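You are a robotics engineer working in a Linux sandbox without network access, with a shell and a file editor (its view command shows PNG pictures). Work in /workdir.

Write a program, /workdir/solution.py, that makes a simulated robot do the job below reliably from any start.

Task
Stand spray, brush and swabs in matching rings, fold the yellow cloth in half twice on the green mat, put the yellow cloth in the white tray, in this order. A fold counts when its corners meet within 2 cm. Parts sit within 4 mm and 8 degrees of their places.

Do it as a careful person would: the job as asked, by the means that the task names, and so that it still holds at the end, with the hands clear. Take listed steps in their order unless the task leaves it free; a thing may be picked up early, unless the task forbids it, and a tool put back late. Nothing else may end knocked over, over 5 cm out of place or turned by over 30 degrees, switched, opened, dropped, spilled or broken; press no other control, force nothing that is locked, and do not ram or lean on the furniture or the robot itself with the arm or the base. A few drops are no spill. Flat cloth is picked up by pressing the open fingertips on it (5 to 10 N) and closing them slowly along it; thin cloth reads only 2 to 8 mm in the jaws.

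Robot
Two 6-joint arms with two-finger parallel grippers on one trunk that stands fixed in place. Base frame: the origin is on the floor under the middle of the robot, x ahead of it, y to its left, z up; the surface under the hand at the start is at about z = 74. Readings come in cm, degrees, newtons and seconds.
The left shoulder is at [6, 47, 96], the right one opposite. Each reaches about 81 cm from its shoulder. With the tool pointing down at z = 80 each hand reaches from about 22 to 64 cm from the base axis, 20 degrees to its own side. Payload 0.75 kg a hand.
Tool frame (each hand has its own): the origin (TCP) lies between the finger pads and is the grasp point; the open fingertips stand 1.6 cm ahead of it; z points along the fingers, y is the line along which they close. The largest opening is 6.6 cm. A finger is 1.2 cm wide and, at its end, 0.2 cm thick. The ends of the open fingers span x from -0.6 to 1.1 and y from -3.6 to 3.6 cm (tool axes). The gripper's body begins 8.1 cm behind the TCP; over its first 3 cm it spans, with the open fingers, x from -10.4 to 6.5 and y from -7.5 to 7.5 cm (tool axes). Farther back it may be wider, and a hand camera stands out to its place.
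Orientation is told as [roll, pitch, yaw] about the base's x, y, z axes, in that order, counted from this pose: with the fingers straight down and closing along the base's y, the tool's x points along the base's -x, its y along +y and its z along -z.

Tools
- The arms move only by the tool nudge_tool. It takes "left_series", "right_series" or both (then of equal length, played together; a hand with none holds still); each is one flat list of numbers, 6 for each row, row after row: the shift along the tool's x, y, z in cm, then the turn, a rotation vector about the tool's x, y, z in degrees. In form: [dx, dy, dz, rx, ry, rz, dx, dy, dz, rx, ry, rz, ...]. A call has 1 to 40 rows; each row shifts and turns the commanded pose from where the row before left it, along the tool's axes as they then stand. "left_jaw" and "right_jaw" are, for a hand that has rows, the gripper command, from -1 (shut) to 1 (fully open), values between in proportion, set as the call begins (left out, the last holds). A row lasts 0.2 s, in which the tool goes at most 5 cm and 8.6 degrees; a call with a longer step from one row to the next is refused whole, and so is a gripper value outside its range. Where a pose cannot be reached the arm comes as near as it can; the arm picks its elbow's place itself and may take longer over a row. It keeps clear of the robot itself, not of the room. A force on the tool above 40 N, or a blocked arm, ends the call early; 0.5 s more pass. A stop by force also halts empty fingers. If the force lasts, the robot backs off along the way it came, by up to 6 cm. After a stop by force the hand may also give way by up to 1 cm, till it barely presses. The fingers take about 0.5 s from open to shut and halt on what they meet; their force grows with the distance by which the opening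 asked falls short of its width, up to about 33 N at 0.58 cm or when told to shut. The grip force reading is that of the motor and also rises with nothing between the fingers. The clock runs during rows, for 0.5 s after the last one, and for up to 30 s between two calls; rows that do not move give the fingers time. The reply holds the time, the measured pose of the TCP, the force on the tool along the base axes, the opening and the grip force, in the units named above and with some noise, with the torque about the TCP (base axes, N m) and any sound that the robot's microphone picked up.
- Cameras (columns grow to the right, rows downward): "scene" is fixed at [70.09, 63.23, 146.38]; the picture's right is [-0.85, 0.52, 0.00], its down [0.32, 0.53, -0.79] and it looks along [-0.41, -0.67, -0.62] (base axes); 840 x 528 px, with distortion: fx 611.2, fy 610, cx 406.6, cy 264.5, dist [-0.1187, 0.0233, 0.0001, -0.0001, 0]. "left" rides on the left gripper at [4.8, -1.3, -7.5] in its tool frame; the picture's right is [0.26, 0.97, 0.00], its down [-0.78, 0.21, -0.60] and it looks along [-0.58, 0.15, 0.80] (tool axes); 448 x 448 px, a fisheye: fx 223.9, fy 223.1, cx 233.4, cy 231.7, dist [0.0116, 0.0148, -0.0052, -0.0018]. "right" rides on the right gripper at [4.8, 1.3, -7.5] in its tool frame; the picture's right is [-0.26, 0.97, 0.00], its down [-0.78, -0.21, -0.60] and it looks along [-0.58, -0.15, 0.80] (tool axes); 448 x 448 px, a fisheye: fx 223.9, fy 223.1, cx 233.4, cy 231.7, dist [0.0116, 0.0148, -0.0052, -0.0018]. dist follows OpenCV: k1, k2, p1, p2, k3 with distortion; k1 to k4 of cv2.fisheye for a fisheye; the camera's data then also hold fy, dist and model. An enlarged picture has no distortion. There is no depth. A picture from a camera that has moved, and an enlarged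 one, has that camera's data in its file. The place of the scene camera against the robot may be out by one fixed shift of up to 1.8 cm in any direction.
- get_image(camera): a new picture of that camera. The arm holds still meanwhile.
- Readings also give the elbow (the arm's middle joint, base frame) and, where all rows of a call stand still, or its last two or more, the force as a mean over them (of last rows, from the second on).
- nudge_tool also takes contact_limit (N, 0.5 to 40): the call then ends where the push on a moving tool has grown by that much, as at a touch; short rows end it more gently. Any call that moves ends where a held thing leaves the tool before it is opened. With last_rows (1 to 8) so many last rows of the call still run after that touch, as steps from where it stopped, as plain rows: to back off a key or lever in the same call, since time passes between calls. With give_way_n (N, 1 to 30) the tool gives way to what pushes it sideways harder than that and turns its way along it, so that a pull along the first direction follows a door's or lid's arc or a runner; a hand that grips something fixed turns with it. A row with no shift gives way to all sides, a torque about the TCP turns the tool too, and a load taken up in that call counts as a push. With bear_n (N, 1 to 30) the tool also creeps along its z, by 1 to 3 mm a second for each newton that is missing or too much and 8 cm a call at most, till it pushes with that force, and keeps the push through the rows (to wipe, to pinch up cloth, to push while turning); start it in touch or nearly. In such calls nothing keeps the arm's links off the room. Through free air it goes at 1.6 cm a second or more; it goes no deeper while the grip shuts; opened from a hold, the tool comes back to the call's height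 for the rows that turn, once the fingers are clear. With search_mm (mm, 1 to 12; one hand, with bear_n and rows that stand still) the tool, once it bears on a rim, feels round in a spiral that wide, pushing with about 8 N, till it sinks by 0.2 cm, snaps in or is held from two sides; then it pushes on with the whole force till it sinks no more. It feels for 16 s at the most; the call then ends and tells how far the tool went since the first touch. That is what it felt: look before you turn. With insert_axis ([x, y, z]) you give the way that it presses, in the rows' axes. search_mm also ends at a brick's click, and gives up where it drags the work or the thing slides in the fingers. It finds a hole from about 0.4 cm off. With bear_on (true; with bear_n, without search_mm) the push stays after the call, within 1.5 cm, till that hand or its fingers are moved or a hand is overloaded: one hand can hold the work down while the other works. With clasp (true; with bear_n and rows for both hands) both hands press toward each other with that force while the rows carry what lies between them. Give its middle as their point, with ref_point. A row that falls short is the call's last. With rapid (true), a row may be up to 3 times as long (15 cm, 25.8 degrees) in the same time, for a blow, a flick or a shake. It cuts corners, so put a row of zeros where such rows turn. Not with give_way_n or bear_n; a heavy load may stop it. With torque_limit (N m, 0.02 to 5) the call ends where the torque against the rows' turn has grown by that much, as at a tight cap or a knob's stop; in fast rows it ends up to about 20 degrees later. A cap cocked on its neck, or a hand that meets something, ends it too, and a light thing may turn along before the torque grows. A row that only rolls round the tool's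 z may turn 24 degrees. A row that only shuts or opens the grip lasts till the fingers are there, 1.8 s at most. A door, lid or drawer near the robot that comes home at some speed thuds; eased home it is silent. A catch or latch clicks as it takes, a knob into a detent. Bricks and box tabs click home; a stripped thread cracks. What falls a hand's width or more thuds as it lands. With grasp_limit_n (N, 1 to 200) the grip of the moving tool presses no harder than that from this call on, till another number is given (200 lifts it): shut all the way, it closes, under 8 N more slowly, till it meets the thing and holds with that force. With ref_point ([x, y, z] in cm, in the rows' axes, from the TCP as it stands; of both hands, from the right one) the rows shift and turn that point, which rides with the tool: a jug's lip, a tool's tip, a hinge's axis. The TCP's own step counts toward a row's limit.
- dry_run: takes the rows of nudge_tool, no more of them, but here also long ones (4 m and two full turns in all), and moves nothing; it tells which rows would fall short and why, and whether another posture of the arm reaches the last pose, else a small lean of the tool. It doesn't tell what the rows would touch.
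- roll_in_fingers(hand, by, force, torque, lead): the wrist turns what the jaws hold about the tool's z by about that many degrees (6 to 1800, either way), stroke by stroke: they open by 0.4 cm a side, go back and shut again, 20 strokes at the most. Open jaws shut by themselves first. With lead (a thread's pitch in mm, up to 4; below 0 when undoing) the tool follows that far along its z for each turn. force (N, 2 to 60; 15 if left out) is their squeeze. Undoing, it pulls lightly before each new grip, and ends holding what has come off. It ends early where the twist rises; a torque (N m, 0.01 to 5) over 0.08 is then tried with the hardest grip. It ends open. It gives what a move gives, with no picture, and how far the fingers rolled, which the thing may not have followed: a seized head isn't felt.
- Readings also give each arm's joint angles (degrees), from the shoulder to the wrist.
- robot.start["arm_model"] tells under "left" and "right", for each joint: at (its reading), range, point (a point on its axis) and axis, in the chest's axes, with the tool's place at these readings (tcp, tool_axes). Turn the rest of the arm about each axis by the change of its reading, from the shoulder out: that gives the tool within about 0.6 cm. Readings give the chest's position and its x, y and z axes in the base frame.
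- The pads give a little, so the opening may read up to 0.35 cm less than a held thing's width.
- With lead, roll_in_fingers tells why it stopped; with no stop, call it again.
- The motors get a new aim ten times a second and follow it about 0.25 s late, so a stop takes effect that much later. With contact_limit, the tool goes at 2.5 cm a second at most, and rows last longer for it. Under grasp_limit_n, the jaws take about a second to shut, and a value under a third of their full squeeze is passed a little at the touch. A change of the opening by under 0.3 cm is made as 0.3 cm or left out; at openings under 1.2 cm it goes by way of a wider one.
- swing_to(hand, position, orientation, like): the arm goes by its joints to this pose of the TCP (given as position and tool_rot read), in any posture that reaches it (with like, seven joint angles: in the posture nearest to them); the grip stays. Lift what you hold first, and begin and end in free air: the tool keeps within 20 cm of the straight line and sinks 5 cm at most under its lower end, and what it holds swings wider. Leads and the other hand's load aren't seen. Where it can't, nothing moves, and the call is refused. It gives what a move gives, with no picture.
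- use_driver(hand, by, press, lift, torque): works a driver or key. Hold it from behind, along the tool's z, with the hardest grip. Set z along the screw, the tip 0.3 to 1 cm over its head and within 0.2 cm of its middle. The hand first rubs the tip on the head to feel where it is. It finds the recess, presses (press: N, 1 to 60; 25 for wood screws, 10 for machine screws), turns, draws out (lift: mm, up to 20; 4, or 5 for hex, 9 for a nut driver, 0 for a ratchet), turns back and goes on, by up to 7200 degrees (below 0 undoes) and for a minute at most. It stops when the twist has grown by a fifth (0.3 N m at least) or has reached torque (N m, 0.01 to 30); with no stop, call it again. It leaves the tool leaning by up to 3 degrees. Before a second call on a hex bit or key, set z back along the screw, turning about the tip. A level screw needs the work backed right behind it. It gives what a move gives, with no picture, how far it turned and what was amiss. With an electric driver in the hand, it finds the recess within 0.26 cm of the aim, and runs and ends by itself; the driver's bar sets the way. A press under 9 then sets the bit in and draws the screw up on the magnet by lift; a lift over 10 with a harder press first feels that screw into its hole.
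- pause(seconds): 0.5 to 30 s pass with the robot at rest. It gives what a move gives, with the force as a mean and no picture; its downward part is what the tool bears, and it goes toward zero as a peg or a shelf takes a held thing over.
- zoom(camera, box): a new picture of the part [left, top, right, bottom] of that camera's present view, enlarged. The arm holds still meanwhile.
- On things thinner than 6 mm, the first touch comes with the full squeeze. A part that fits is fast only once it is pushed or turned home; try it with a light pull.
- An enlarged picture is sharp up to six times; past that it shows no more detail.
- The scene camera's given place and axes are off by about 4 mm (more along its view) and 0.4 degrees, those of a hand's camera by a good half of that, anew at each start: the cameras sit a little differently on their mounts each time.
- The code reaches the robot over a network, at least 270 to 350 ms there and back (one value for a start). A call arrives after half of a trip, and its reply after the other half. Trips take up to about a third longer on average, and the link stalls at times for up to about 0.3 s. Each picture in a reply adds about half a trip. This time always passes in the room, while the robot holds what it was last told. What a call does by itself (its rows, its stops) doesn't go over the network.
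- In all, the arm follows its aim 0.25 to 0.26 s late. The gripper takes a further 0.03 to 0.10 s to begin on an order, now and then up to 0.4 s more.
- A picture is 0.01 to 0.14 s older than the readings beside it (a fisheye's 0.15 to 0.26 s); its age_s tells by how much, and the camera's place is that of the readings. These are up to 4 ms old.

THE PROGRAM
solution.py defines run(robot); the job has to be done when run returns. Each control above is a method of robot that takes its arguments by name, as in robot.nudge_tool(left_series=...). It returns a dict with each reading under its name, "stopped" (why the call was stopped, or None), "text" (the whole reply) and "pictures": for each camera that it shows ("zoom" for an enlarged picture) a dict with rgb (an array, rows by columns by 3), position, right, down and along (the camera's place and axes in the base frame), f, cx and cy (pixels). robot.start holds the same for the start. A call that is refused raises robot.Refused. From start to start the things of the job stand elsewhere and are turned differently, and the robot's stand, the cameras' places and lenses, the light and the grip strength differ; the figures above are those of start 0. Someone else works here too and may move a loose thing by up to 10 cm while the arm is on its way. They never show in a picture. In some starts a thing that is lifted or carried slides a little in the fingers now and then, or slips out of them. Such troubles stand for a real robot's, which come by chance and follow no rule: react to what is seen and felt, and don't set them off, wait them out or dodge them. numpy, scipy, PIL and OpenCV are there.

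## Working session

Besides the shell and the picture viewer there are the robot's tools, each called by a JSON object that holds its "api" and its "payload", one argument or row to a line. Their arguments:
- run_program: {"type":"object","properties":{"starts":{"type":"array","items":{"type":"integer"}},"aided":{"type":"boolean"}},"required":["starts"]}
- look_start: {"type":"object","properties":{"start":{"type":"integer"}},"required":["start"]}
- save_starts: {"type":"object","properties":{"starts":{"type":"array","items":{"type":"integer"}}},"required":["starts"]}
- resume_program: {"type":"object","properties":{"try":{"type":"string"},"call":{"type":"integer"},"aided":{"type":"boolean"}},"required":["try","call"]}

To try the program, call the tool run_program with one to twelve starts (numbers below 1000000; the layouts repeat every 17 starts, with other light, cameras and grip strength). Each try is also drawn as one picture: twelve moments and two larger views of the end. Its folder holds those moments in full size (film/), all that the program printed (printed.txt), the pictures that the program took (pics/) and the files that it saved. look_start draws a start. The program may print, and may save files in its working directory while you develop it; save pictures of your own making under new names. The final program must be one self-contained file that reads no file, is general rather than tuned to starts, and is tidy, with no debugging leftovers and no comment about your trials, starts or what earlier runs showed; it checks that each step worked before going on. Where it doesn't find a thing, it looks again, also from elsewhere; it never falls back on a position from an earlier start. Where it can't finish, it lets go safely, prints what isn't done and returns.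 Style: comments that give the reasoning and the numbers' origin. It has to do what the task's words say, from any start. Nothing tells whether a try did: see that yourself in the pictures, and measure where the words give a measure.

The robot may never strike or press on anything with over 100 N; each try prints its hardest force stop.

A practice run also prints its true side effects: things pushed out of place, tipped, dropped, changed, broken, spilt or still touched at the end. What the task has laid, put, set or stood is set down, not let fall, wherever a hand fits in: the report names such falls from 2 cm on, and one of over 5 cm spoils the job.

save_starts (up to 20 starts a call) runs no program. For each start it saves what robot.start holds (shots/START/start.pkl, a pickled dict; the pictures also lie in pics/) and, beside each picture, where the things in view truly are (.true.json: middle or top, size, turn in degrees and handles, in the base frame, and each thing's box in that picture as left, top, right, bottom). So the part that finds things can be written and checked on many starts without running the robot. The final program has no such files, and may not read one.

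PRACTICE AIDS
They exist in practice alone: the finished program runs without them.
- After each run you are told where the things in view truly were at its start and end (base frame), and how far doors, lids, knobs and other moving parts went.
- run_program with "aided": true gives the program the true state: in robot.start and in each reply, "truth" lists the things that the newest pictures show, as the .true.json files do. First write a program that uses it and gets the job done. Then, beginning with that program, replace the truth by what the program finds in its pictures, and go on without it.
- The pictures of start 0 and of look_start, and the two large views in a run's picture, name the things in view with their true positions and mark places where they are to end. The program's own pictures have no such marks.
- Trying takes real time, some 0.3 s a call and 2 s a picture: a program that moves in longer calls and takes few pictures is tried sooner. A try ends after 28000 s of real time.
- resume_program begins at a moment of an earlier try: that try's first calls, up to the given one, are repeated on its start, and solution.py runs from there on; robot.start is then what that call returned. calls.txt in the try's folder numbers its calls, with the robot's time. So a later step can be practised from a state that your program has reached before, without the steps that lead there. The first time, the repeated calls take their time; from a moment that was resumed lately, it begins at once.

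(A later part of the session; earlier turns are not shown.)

{"api": "run_program", "payload": {
  "starts": [0,24,38,64,70,100,105,128,141,153,177,191],
  "aided": true
}}

```text
start 0: the program ran to its end; ended at 315 s after 227 calls; force stops 0; side effects: none; picture: runs/018_start0/film.png
truly, at the start (base frame, cm): screen spray middle [61.4, -45.0, 79.6], turned 40.0 degrees; dust brush middle [69.0, -16.5, 78.2], turned 88.0 degrees; swab tube middle [67.9, -31.0, 78.0], turned -88.0 degrees; yellow cloth middle [46.0, 7.0, 74.3], its own corners [[27.6, 22.0, 74.3], [31.1, -10.2, 74.3], [63.3, -7.4, 74.3], [59.8, 24.8, 74.3]], 100% lying open; green mat top [47.3, 8.0, 74.2], turned 90.0 degrees; white tray top [39.1, -25.0, 74.4], turned 90.0 degrees; battery cell middle [34.8, -43.0, 75.5], turned -90.0 degrees; battery cell middle [38.8, -43.0, 75.5], turned 90.0 degrees; white tray middle [41.8, -25.0, 75.7], turned -90.0 degrees; battery cell middle [42.8, -43.0, 75.5], turned 90.0 degrees; battery cell middle [46.8, -43.0, 75.5], turned -90.0 degrees; cell rest middle [44.8, -43.0, 74.5], turned -90.0 degrees; battery cell middle [50.8, -43.0, 75.5], turned -90.0 degrees; battery cell middle [54.8, -43.0, 75.5], turned 90.0 degrees; lower battery shell middle [44.8, -64.0, 74.6], turned -90.0 degrees
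truly, at the end (base frame, cm): screen spray middle [61.4, -45.0, 79.6], turned 40.0 degrees; dust brush middle [69.0, -16.5, 78.2], turned 88.0 degrees; swab tube middle [67.9, -31.0, 78.0], turned -88.0 degrees; yellow cloth middle [35.8, -4.9, 74.9], its own corners [[31.3, -1.6, 75.1], [29.1, -11.1, 74.3], [27.3, -11.0, 74.6], [28.7, -12.7, 74.3]], 25% lying open; green mat top [47.3, 8.0, 74.2], turned 90.0 degrees; white tray top [39.1, -25.0, 74.4], turned 90.0 degrees; white tray middle [41.8, -25.0, 75.7], turned -90.0 degrees; battery cell middle [42.8, -43.0, 75.5], turned 90.0 degrees; battery cell middle [46.8, -43.0, 75.5], turned -90.0 degrees; battery cell middle [38.8, -43.0, 75.5], turned 90.0 degrees; cell rest middle [44.8, -43.0, 74.5], turned -90.0 degrees; battery cell middle [50.8, -43.0, 75.5], turned -90.0 degrees; battery cell middle [34.8, -43.0, 75.5], turned -90.0 degrees; battery cell middle [54.8, -43.0, 75.5], turned 90.0 degrees

start 24: the program ran to its end; ended at 302 s after 193 calls; force stops 0; side effects: none; picture: runs/018_start24/film.png
truly, at the start (base frame, cm): screen spray middle [67.1, -28.9, 79.6], turned -89.0 degrees; dust brush middle [61.1, -39.8, 78.2], turned 88.0 degrees; swab tube middle [60.5, -25.8, 78.0], turned -92.0 degrees; yellow cloth middle [49.2, 7.8, 74.3], its own corners [[32.6, 24.6, 74.3], [32.7, -7.7, 74.3], [65.0, -8.3, 74.3], [64.9, 24.0, 74.3]], 100% lying open; green mat top [47.3, 8.0, 74.2], turned 90.0 degrees; white tray top [39.1, -25.0, 74.4], turned 90.0 degrees; minus contact middle [35.6, -83.1, 75.5], turned -90.0 degrees; bridge contact middle [42.2, -83.1, 75.5], turned -90.0 degrees; contact rest middle [44.8, -85.5, 74.5], turned -90.0 degrees; lower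 battery shell middle [44.8, -64.0, 74.6], turned -90.0 degrees; white tray middle [41.8, -25.0, 75.7], turned -90.0 degrees; upper battery shell middle [56.3, -64.0, 74.7], turned -90.0 degrees; battery cell middle [34.8, -43.0, 75.5], turned -90.0 degrees; battery cell middle [38.8, -43.0, 75.5], turned 90.0 degrees
truly, at the end (base frame, cm): screen spray middle [67.1, -28.9, 79.6], turned -89.0 degrees; dust brush middle [61.1, -39.8, 78.2], turned 88.0 degrees; swab tube middle [60.5, -25.8, 78.0], turned -92.0 degrees; yellow cloth middle [38.8, -28.2, 75.7], its own corners [[32.0, -35.9, 77.0], [35.3, -34.8, 74.5], [31.8, -34.9, 74.9], [33.1, -35.9, 75.2]], 24% lying open; green mat top [47.3, 8.0, 74.2], turned 90.0 degrees; white tray top [39.1, -25.0, 74.4], turned 90.0 degrees; white tray middle [41.8, -25.0, 75.7], turned -90.0 degrees; battery cell middle [38.8, -43.0, 75.5], turned 90.0 degrees; battery cell middle [42.8, -43.0, 75.5], turned 90.0 degrees; battery cell middle [34.8, -43.0, 75.5], turned -90.0 degrees; battery cell middle [46.8, -43.0, 75.5], turned -90.0 degrees; cell rest middle [44.8, -43.0, 74.5], turned -90.0 degrees; battery cell middle [50.8, -43.0, 75.5], turned -90.0 degrees; battery cell middle [54.8, -43.0, 75.5], turned 90.0 degrees; port board middle [48.8, 58.8, 75.6], turned -90.0 degrees; loudspeaker middle [54.7, 58.8, 75.7], turned -90.0 degrees

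start 38: the program ran to its end; ended at 369 s after 275 calls; force stops 0; side effects: none; picture: runs/018_start38/film.png
truly, at the start (base frame, cm): screen spray middle [63.7, -40.5, 79.6], turned -136.0 degrees; dust brush middle [59.7, -25.6, 78.2], turned -145.0 degrees; swab tube middle [68.8, -22.5, 78.0], turned -136.0 degrees; yellow cloth middle [47.5, 6.2, 74.3], its own corners [[29.7, 21.9, 74.3], [32.0, -10.4, 74.3], [64.2, -8.8, 74.3], [62.0, 23.4, 74.3]], 100% lying open; green mat top [47.3, 3.0, 74.2], turned 90.0 degrees; white tray top [39.1, -30.0, 74.4], turned 90.0 degrees; minus contact middle [35.6, -88.1, 75.5], turned -90.0 degrees; bridge contact middle [42.2, -88.1, 75.5], turned -90.0 degrees; lower battery shell middle [44.8, -69.0, 74.6], turned -90.0 degrees; contact rest middle [44.8, -90.5, 74.5], turned -90.0 degrees; battery cell middle [34.8, -48.0, 75.5], turned -90.0 degrees; upper battery shell middle [56.3, -69.0, 74.7], turned -90.0 degrees; battery cell middle [38.8, -48.0, 75.5], turned 90.0 degrees; battery cell middle [42.8, -48.0, 75.5], turned 90.0 degrees; cell rest middle [44.8, -48.0, 74.5], turned -90.0 degrees
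truly, at the end (base frame, cm): screen spray middle [63.7, -40.5, 79.6], turned -136.0 degrees; dust brush middle [59.7, -25.6, 78.2], turned -145.0 degrees; swab tube middle [68.8, -22.5, 78.0], turned -136.0 degrees; yellow cloth middle [35.8, -5.3, 75.0], its own corners [[39.3, -1.4, 75.3], [29.6, -12.6, 74.3], [34.3, -11.3, 74.8], [28.2, -13.1, 74.3]], 22% lying open; green mat top [47.3, 3.0, 74.2], turned 90.0 degrees; white tray top [39.1, -30.0, 74.4], turned 90.0 degrees; white tray middle [41.8, -30.0, 75.7], turned -90.0 degrees; battery cell middle [42.8, -48.0, 75.5], turned 90.0 degrees; battery cell middle [38.8, -48.0, 75.5], turned 90.0 degrees; battery cell middle [46.8, -48.0, 75.5], turned -90.0 degrees; battery cell middle [34.8, -48.0, 75.5], turned -90.0 degrees; cell rest middle [44.8, -48.0, 74.5], turned -90.0 degrees; battery cell middle [50.8, -48.0, 75.5], turned -90.0 degrees; battery cell middle [54.8, -48.0, 75.5], turned 90.0 degrees

start 64: the program ran to its end; ended at 348 s after 236 calls; force stops 1, the hardest at 40 N; side effects: none; picture: runs/018_start64/film.png
truly, at the start (base frame, cm): screen spray middle [66.5, -18.6, 79.6], turned 165.0 degrees; dust brush middle [65.7, -30.4, 78.2], turned -76.0 degrees; swab tube middle [60.9, -41.2, 78.0], turned 7.0 degrees; yellow cloth middle [45.7, 5.7, 74.3], its own corners [[27.6, 21.0, 74.3], [30.5, -11.2, 74.3], [62.7, -9.0, 74.3], [59.8, 23.2, 74.3]], 100% lying open; green mat top [47.3, 8.0, 74.2], turned 90.0 degrees; white tray top [39.1, -25.0, 74.4], turned 90.0 degrees; white tray middle [41.8, -25.0, 75.7], turned -90.0 degrees; battery cell middle [38.8, -43.0, 75.5], turned 90.0 degrees; battery cell middle [34.8, -43.0, 75.5], turned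 -90.0 degrees; battery cell middle [42.8, -43.0, 75.5], turned 90.0 degrees; battery cell middle [46.8, -43.0, 75.5], turned -90.0 degrees; cell rest middle [44.8, -43.0, 74.5], turned -90.0 degrees; battery cell middle [50.8, -43.0, 75.5], turned -90.0 degrees; battery cell middle [54.8, -43.0, 75.5], turned 90.0 degrees
truly, at the end (base frame, cm): screen spray middle [66.5, -18.6, 79.6], turned 165.0 degrees; dust brush middle [65.7, -30.4, 78.2], turned -76.0 degrees; swab tube middle [60.9, -41.2, 78.0], turned 7.0 degrees; yellow cloth middle [37.1, -3.6, 74.9], its own corners [[30.4, -11.3, 74.3], [28.8, -9.9, 74.3], [29.6, -9.9, 74.6], [31.0, -10.9, 74.5]], 24% lying open; green mat top [47.3, 8.0, 74.2], turned 90.0 degrees; white tray top [39.1, -25.0, 74.4], turned 90.0 degrees; white tray middle [41.8, -25.0, 75.7], turned -90.0 degrees; port board middle [48.8, 58.8, 75.6], turned -90.0 degrees; loudspeaker middle [54.7, 58.8, 75.7], turned -90.0 degrees; phone battery middle [48.7, 65.4, 75.7], turned -90.0 degrees; battery cell middle [38.8, -43.0, 75.5], turned 90.0 degrees; battery cell middle [42.8, -43.0, 75.5], turned 90.0 degrees; battery cell middle [34.8, -43.0, 75.5], turned -90.0 degrees; battery cell middle [46.8, -43.0, 75.5], turned -90.0 degrees; cell rest middle [44.8, -43.0, 74.5], turned -90.0 degrees; module rest middle [53.3, 63.0, 74.7], turned -90.0 degrees

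start 70: the program ran to its end; ended at 343 s after 219 calls; force stops 0; side effects: none; picture: runs/018_start70/film.png
truly, at the start (base frame, cm): screen spray middle [71.4, -23.9, 79.6], turned 0.0 degrees; dust brush middle [58.7, -35.9, 78.2], turned -178.0 degrees; swab tube middle [58.8, -26.3, 78.0], turned -145.0 degrees; yellow cloth middle [50.5, -1.5, 74.3], its own corners [[31.9, 13.1, 74.3], [35.9, -18.9, 74.3], [68.0, -15.5, 74.3], [64.0, 16.5, 74.3]], 100% lying open; green mat top [47.3, -2.0, 74.2], turned 90.0 degrees; white tray top [39.1, -35.0, 74.4], turned 90.0 degrees; white tray middle [41.8, -35.0, 75.7], turned -90.0 degrees; battery cell middle [42.8, -53.0, 75.5], turned 90.0 degrees; battery cell middle [46.8, -53.0, 75.5], turned -90.0 degrees; battery cell middle [38.8, -53.0, 75.5], turned 90.0 degrees; battery cell middle [50.8, -53.0, 75.5], turned -90.0 degrees; battery cell middle [34.8, -53.0, 75.5], turned -90.0 degrees; cell rest middle [44.8, -53.0, 74.5], turned -90.0 degrees; battery cell middle [54.8, -53.0, 75.5], turned 90.0 degrees
truly, at the end (base frame, cm): screen spray middle [71.4, -23.9, 79.6], turned 0.0 degrees; dust brush middle [58.7, -35.9, 78.2], turned -178.0 degrees; swab tube middle [58.8, -26.3, 78.0], turned -145.0 degrees; yellow cloth middle [36.4, -9.2, 74.9], its own corners [[39.1, -6.7, 75.9], [29.8, -15.5, 74.3], [27.7, -15.5, 74.3], [30.0, -17.3, 75.7]], 28% lying open; green mat top [47.3, -2.0, 74.2], turned 90.0 degrees; white tray top [39.1, -35.0, 74.4], turned 90.0 degrees; white tray middle [41.8, -35.0, 75.7], turned -90.0 degrees; port board middle [48.8, 48.8, 75.6], turned -90.0 degrees; battery cell middle [34.8, -53.0, 75.5], turned -90.0 degrees; battery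 cell middle [38.8, -53.0, 75.5], turned 90.0 degrees; battery cell middle [42.8, -53.0, 75.5], turned 90.0 degrees; loudspeaker middle [54.7, 48.8, 75.7], turned -90.0 degrees; cell rest middle [44.8, -53.0, 74.5], turned -90.0 degrees; phone battery middle [48.7, 55.4, 75.7], turned -90.0 degrees; battery cell middle [46.8, -53.0, 75.5], turned -90.0 degrees; module rest middle [53.3, 53.0, 74.7], turned -90.0 degrees

start 100: the program ran to its end; ended at 347 s after 228 calls; force stops 0; side effects: none; picture: runs/018_start100/film.png
truly, at the start (base frame, cm): screen spray middle [65.6, -42.1, 79.6], turned 99.0 degrees; dust brush middle [62.4, -29.7, 78.2], turned -149.0 degrees; swab tube middle [59.4, -42.3, 78.0], turned 51.0 degrees; yellow cloth middle [46.4, 0.3, 74.3], its own corners [[29.2, 16.6, 74.3], [30.3, -15.7, 74.3], [62.6, -15.3, 74.3], [61.5, 17.0, 74.3]], 100% lying open; green mat top [47.3, -2.0, 74.2], turned 90.0 degrees; white tray top [39.1, -35.0, 74.4], turned 90.0 degrees; battery cell middle [34.8, -53.0, 75.5], turned -90.0 degrees; battery cell middle [38.8, -53.0, 75.5], turned 90.0 degrees; white tray middle [41.8, -35.0, 75.7], turned -90.0 degrees; battery cell middle [42.8, -53.0, 75.5], turned 90.0 degrees; battery cell middle [46.8, -53.0, 75.5], turned -90.0 degrees; cell rest middle [44.8, -53.0, 74.5], turned -90.0 degrees; battery cell middle [50.8, -53.0, 75.5], turned -90.0 degrees; battery cell middle [54.8, -53.0, 75.5], turned 90.0 degrees
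truly, at the end (base frame, cm): screen spray middle [65.6, -42.1, 79.6], turned 99.0 degrees; dust brush middle [62.4, -29.7, 78.2], turned -149.0 degrees; swab tube middle [59.4, -42.3, 78.0], turned 51.0 degrees; yellow cloth middle [40.1, -27.6, 76.1], its own corners [[51.0, -23.9, 76.3], [31.9, -15.7, 76.3], [36.6, -19.9, 74.3], [30.5, -40.8, 76.3]], 39% lying open; green mat top [47.3, -2.0, 74.2], turned 90.0 degrees; white tray top [39.1, -35.0, 74.4], turned 90.0 degrees; white tray middle [41.8, -35.0, 75.7], turned -90.0 degrees; battery cell middle [38.8, -53.0, 75.5], turned 90.0 degrees; battery cell middle [42.8, -53.0, 75.5], turned 90.0 degrees; battery cell middle [34.8, -53.0, 75.5], turned -90.0 degrees; battery cell middle [46.8, -53.0, 75.5], turned -90.0 degrees; cell rest middle [44.8, -53.0, 74.5], turned -90.0 degrees; battery cell middle [50.8, -53.0, 75.5], turned -90.0 degrees; battery cell middle [54.8, -53.0, 75.5], turned 90.0 degrees; port board middle [48.8, 48.8, 75.6], turned -90.0 degrees; phone battery middle [48.7, 55.4, 75.7], turned -90.0 degrees

start 105: the program ran to its end; ended at 149 s after 112 calls; force stops 0; side effects: none; picture: runs/018_start105/film.png
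truly, at the start (base frame, cm): screen spray middle [63.0, -22.0, 79.6], turned 85.0 degrees; dust brush middle [58.3, -20.8, 78.2], turned 3.0 degrees; swab tube middle [67.3, -28.1, 78.0], turned 127.0 degrees; yellow cloth middle [45.0, 7.6, 74.3], its own corners [[26.8, 22.7, 74.3], [30.0, -9.4, 74.3], [62.2, -6.9, 74.3], [58.9, 25.3, 74.3]], 100% lying open; green mat top [47.3, 8.0, 74.2], turned 90.0 degrees; white tray top [39.1, -25.0, 74.4], turned 90.0 degrees; white tray middle [41.8, -25.0, 75.7], turned -90.0 degrees; battery cell middle [42.8, -43.0, 75.5], turned 90.0 degrees; battery cell middle [38.8, -43.0, 75.5], turned 90.0 degrees; battery cell middle [46.8, -43.0, 75.5], turned -90.0 degrees; battery cell middle [34.8, -43.0, 75.5], turned -90.0 degrees; cell rest middle [44.8, -43.0, 74.5], turned -90.0 degrees; battery cell middle [50.8, -43.0, 75.5], turned -90.0 degrees; battery cell middle [54.8, -43.0, 75.5], turned 90.0 degrees
truly, at the end (base frame, cm): screen spray middle [63.0, -22.0, 79.6], turned 85.0 degrees; dust brush middle [58.3, -20.8, 78.2], turned 3.0 degrees; yellow cloth middle [44.3, 6.5, 74.3], its own corners [[27.8, 20.8, 75.3], [29.9, -9.5, 74.3], [60.9, -7.9, 74.3], [58.0, 23.4, 75.3]], 100% lying open; green mat top [47.3, 8.0, 74.2], turned 90.0 degrees; white tray top [39.1, -25.0, 74.4], turned 90.0 degrees; white tray middle [41.8, -25.0, 75.7], turned -90.0 degrees; battery cell middle [42.8, -43.0, 75.5], turned 90.0 degrees; cell rest middle [44.8, -43.0, 74.5], turned -90.0 degrees; battery cell middle [46.8, -43.0, 75.5], turned -90.0 degrees; battery cell middle [50.8, -43.0, 75.5], turned -90.0 degrees; battery cell middle [54.8, -43.0, 75.5], turned 90.0 degrees; port board middle [48.8, 58.8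, 75.6], turned -90.0 degrees

start 128: the program ran to its end; ended at 140 s after 113 calls; force stops 0; side effects: none; picture: runs/018_start128/film.png
truly, at the start (base frame, cm): screen spray middle [60.0, -22.8, 79.6], turned 149.0 degrees; dust brush middle [60.8, -35.2, 78.2], turned -93.0 degrees; swab tube middle [68.4, -33.7, 78.0], turned -13.0 degrees; yellow cloth middle [45.0, 10.9, 74.3], its own corners [[26.7, 25.9, 74.3], [30.1, -6.2, 74.3], [62.2, -3.5, 74.3], [58.8, 28.6, 74.3]], 100% lying open; green mat top [47.3, 8.0, 74.2], turned 90.0 degrees; white tray top [39.1, -25.0, 74.4], turned 90.0 degrees; battery cell middle [42.8, -43.0, 75.5], turned 90.0 degrees; battery cell middle [38.8, -43.0, 75.5], turned 90.0 degrees; battery cell middle [46.8, -43.0, 75.5], turned -90.0 degrees; battery cell middle [34.8, -43.0, 75.5], turned -90.0 degrees; cell rest middle [44.8, -43.0, 74.5], turned -90.0 degrees; battery cell middle [50.8, -43.0, 75.5], turned -90.0 degrees; battery cell middle [54.8, -43.0, 75.5], turned 90.0 degrees; white tray middle [41.8, -25.0, 75.7], turned -90.0 degrees; lower battery shell middle [44.8, -64.0, 74.6], turned -90.0 degrees; upper battery shell middle [56.3, -64.0, 74.7], turned -90.0 degrees
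truly, at the end (base frame, cm): screen spray middle [60.0, -22.8, 79.6], turned 149.0 degrees; dust brush middle [60.8, -35.2, 78.2], turned -93.0 degrees; swab tube middle [68.4, -33.7, 78.0], turned -13.0 degrees; yellow cloth middle [43.5, 7.0, 74.4], its own corners [[27.6, 21.4, 74.3], [29.4, -10.1, 74.3], [60.2, -6.1, 75.9], [56.3, 24.1, 75.0]], 96% lying open; green mat top [47.3, 8.0, 74.2], turned 90.0 degrees; white tray top [39.1, -25.0, 74.4], turned 90.0 degrees; white tray middle [41.8, -25.0, 75.7], turned -90.0 degrees; battery cell middle [34.8, -43.0, 75.5], turned -90.0 degrees; battery cell middle [38.8, -43.0, 75.5], turned 90.0 degrees; battery cell middle [42.8, -43.0, 75.5], turned 90.0 degrees; cell rest middle [44.8, -43.0, 74.5], turned -90.0 degrees; battery cell middle [46.8, -43.0, 75.5], turned -90.0 degrees; battery cell middle [50.8, -43.0, 75.5], turned -90.0 degrees; battery cell middle [54.8, -43.0, 75.5], turned 90.0 degrees

start 141: the program ran to its end; ended at 139 s after 112 calls; force stops 0; side effects: none; picture: runs/018_start141/film.png
truly, at the start (base frame, cm): screen spray middle [72.9, -24.1, 79.6], turned 88.0 degrees; dust brush middle [60.4, -28.3, 78.2], turned -36.0 degrees; swab tube middle [61.7, -41.7, 78.0], turned 133.0 degrees; yellow cloth middle [48.7, -3.0, 74.3], its own corners [[29.2, 10.5, 74.3], [35.2, -21.3, 74.3], [67.0, -16.0, 74.3], [61.1, 15.8, 74.3]], 100% lying open; green mat top [47.3, -2.0, 74.2], turned 90.0 degrees; white tray top [39.1, -35.0, 74.4], turned 90.0 degrees; white tray middle [41.8, -35.0, 75.7], turned -90.0 degrees; battery cell middle [34.8, -53.0, 75.5], turned -90.0 degrees; battery cell middle [38.8, -53.0, 75.5], turned 90.0 degrees; battery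 cell middle [42.8, -53.0, 75.5], turned 90.0 degrees; battery cell middle [46.8, -53.0, 75.5], turned -90.0 degrees; cell rest middle [44.8, -53.0, 74.5], turned -90.0 degrees; battery cell middle [50.8, -53.0, 75.5], turned -90.0 degrees; battery cell middle [54.8, -53.0, 75.5], turned 90.0 degrees
truly, at the end (base frame, cm): screen spray middle [72.9, -24.1, 79.6], turned 88.0 degrees; dust brush middle [60.4, -28.3, 78.2], turned -36.0 degrees; swab tube middle [61.7, -41.7, 78.0], turned 133.0 degrees; yellow cloth middle [44.7, 0.5, 74.3], its own corners [[28.6, 17.1, 74.9], [29.1, -13.8, 75.8], [59.9, -15.5, 74.3], [60.0, 16.3, 74.3]], 100% lying open; green mat top [47.3, -2.0, 74.2], turned 90.0 degrees; white tray top [39.1, -35.0, 74.4], turned 90.0 degrees; white tray middle [41.8, -35.0, 75.7], turned -90.0 degrees; battery cell middle [34.8, -53.0, 75.5], turned -90.0 degrees; battery cell middle [38.8, -53.0, 75.5], turned 90.0 degrees; battery cell middle [42.8, -53.0, 75.5], turned 90.0 degrees; cell rest middle [44.8, -53.0, 74.5], turned -90.0 degrees; battery cell middle [46.8, -53.0, 75.5], turned -90.0 degrees; module rest middle [53.3, 53.0, 74.7], turned -90.0 degrees

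start 153: the program ran to its end; ended at 134 s after 98 calls; force stops 0; side effects: none; picture: runs/018_start153/film.png
truly, at the start (base frame, cm): screen spray middle [61.4, -45.0, 79.6], turned 40.0 degrees; dust brush middle [69.0, -16.5, 78.2], turned 88.0 degrees; swab tube middle [67.9, -31.0, 78.0], turned -88.0 degrees; yellow cloth middle [46.0, 7.0, 74.3], its own corners [[27.6, 22.0, 74.3], [31.1, -10.2, 74.3], [63.3, -7.4, 74.3], [59.8, 24.8, 74.3]], 100% lying open; green mat top [47.3, 8.0, 74.2], turned 90.0 degrees; white tray top [39.1, -25.0, 74.4], turned 90.0 degrees; white tray middle [41.8, -25.0, 75.7], turned -90.0 degrees; battery cell middle [42.8, -43.0, 75.5], turned 90.0 degrees; battery cell middle [38.8, -43.0, 75.5], turned 90.0 degrees; battery cell middle [46.8, -43.0, 75.5], turned -90.0 degrees; battery cell middle [34.8, -43.0, 75.5], turned -90.0 degrees; cell rest middle [44.8, -43.0, 74.5], turned -90.0 degrees; battery cell middle [50.8, -43.0, 75.5], turned -90.0 degrees; battery cell middle [54.8, -43.0, 75.5], turned 90.0 degrees
truly, at the end (base frame, cm): screen spray middle [61.4, -45.0, 79.6], turned 40.0 degrees; dust brush middle [69.0, -16.5, 78.2], turned 88.0 degrees; swab tube middle [67.9, -31.0, 78.0], turned -88.0 degrees; yellow cloth middle [45.0, 6.1, 74.3], its own corners [[27.5, 21.2, 74.4], [30.1, -10.2, 75.3], [61.5, -8.4, 74.7], [59.0, 22.7, 75.4]], 100% lying open; green mat top [47.3, 8.0, 74.2], turned 90.0 degrees; white tray top [39.1, -25.0, 74.4], turned 90.0 degrees; white tray middle [41.8, -25.0, 75.7], turned -90.0 degrees; battery cell middle [34.8, -43.0, 75.5], turned -90.0 degrees; battery cell middle [38.8, -43.0, 75.5], turned 90.0 degrees; battery cell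 middle [42.8, -43.0, 75.5], turned 90.0 degrees; cell rest middle [44.8, -43.0, 74.5], turned -90.0 degrees; battery cell middle [46.8, -43.0, 75.5], turned -90.0 degrees; battery cell middle [50.8, -43.0, 75.5], turned -90.0 degrees; battery cell middle [54.8, -43.0, 75.5], turned 90.0 degrees

start 177: the program ran to its end; ended at 127 s after 98 calls; force stops 0; side effects: none; picture: runs/018_start177/film.png
truly, at the start (base frame, cm): screen spray middle [67.1, -28.9, 79.6], turned -89.0 degrees; dust brush middle [61.1, -39.8, 78.2], turned 88.0 degrees; swab tube middle [60.6, -25.8, 78.0], turned -92.0 degrees; yellow cloth middle [49.2, 7.8, 74.3], its own corners [[32.6, 24.6, 74.3], [32.7, -7.7, 74.3], [65.0, -8.3, 74.3], [64.9, 24.0, 74.3]], 100% lying open; green mat top [47.3, 8.0, 74.2], turned 90.0 degrees; white tray top [39.1, -25.0, 74.4], turned 90.0 degrees; white tray middle [41.8, -25.0, 75.7], turned -90.0 degrees; battery cell middle [34.8, -43.0, 75.5], turned -90.0 degrees; battery cell middle [38.8, -43.0, 75.5], turned 90.0 degrees; battery cell middle [42.8, -43.0, 75.5], turned 90.0 degrees; battery cell middle [46.8, -43.0, 75.5], turned -90.0 degrees; cell rest middle [44.8, -43.0, 74.5], turned -90.0 degrees; battery cell middle [50.8, -43.0, 75.5], turned -90.0 degrees; battery cell middle [54.8, -43.0, 75.5], turned 90.0 degrees
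truly, at the end (base frame, cm): screen spray middle [67.1, -28.9, 79.6], turned -89.0 degrees; dust brush middle [61.1, -39.8, 78.2], turned 88.0 degrees; swab tube middle [60.6, -25.8, 78.0], turned -92.0 degrees; yellow cloth middle [45.5, 4.8, 74.3], its own corners [[29.0, 20.5, 75.2], [30.5, -10.1, 74.3], [61.6, -10.5, 74.4], [60.4, 20.8, 74.3]], 100% lying open; green mat top [47.3, 8.0, 74.2], turned 90.0 degrees; white tray top [39.1, -25.0, 74.4], turned 90.0 degrees; white tray middle [41.8, -25.0, 75.7], turned -90.0 degrees; battery cell middle [34.8, -43.0, 75.5], turned -90.0 degrees; battery cell middle [38.8, -43.0, 75.5], turned 90.0 degrees; battery cell middle [42.8, -43.0, 75.5], turned 90.0 degrees; cell rest middle [44.8, -43.0, 74.5], turned -90.0 degrees; battery cell middle [46.8, -43.0, 75.5], turned -90.0 degrees; battery cell middle [50.8, -43.0, 75.5], turned -90.0 degrees; battery cell middle [54.8, -43.0, 75.5], turned 90.0 degrees

start 191: the program ran to its end; ended at 123 s after 98 calls; force stops 0; side effects: none; picture: runs/018_start191/film.png
truly, at the start (base frame, cm): screen spray middle [63.7, -40.5, 79.6], turned -136.0 degrees; dust brush middle [59.7, -25.6, 78.2], turned -145.0 degrees; swab tube middle [68.8, -22.5, 78.0], turned -136.0 degrees; yellow cloth middle [47.5, 6.2, 74.3], its own corners [[29.7, 21.9, 74.3], [32.0, -10.4, 74.3], [64.2, -8.8, 74.3], [62.0, 23.4, 74.3]], 100% lying open; green mat top [47.3, 3.0, 74.2], turned 90.0 degrees; white tray top [39.1, -30.0, 74.4], turned 90.0 degrees; white tray middle [41.8, -30.0, 75.7], turned -90.0 degrees; battery cell middle [34.8, -48.0, 75.5], turned -90.0 degrees; battery cell middle [38.8, -48.0, 75.5], turned 90.0 degrees; battery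 cell middle [42.8, -48.0, 75.5], turned 90.0 degrees; battery cell middle [46.8, -48.0, 75.5], turned -90.0 degrees; cell rest middle [44.8, -48.0, 74.5], turned -90.0 degrees; battery cell middle [50.8, -48.0, 75.5], turned -90.0 degrees; battery cell middle [54.8, -48.0, 75.5], turned 90.0 degrees
truly, at the end (base frame, cm): screen spray middle [63.7, -40.5, 79.6], turned -136.0 degrees; dust brush middle [59.7, -25.6, 78.2], turned -145.0 degrees; swab tube middle [68.8, -22.5, 78.0], turned -136.0 degrees; yellow cloth middle [45.0, 4.3, 74.3], its own corners [[28.4, 19.9, 74.3], [29.4, -11.4, 75.1], [60.5, -10.7, 74.3], [59.2, 19.9, 74.3]], 100% lying open; green mat top [47.3, 3.0, 74.2], turned 90.0 degrees; white tray top [39.1, -30.0, 74.4], turned 90.0 degrees; white tray middle [41.8, -30.0, 75.7], turned -90.0 degrees; battery cell middle [34.8, -48.0, 75.5], turned -90.0 degrees; battery cell middle [38.8, -48.0, 75.5], turned 90.0 degrees; battery cell middle [42.8, -48.0, 75.5], turned 90.0 degrees; cell rest middle [44.8, -48.0, 74.5], turned -90.0 degrees; battery cell middle [46.8, -48.0, 75.5], turned -90.0 degrees; loudspeaker middle [54.7, 53.8, 75.7], turned -90.0 degrees; battery cell middle [50.8, -48.0, 75.5], turned -90.0 degrees
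```

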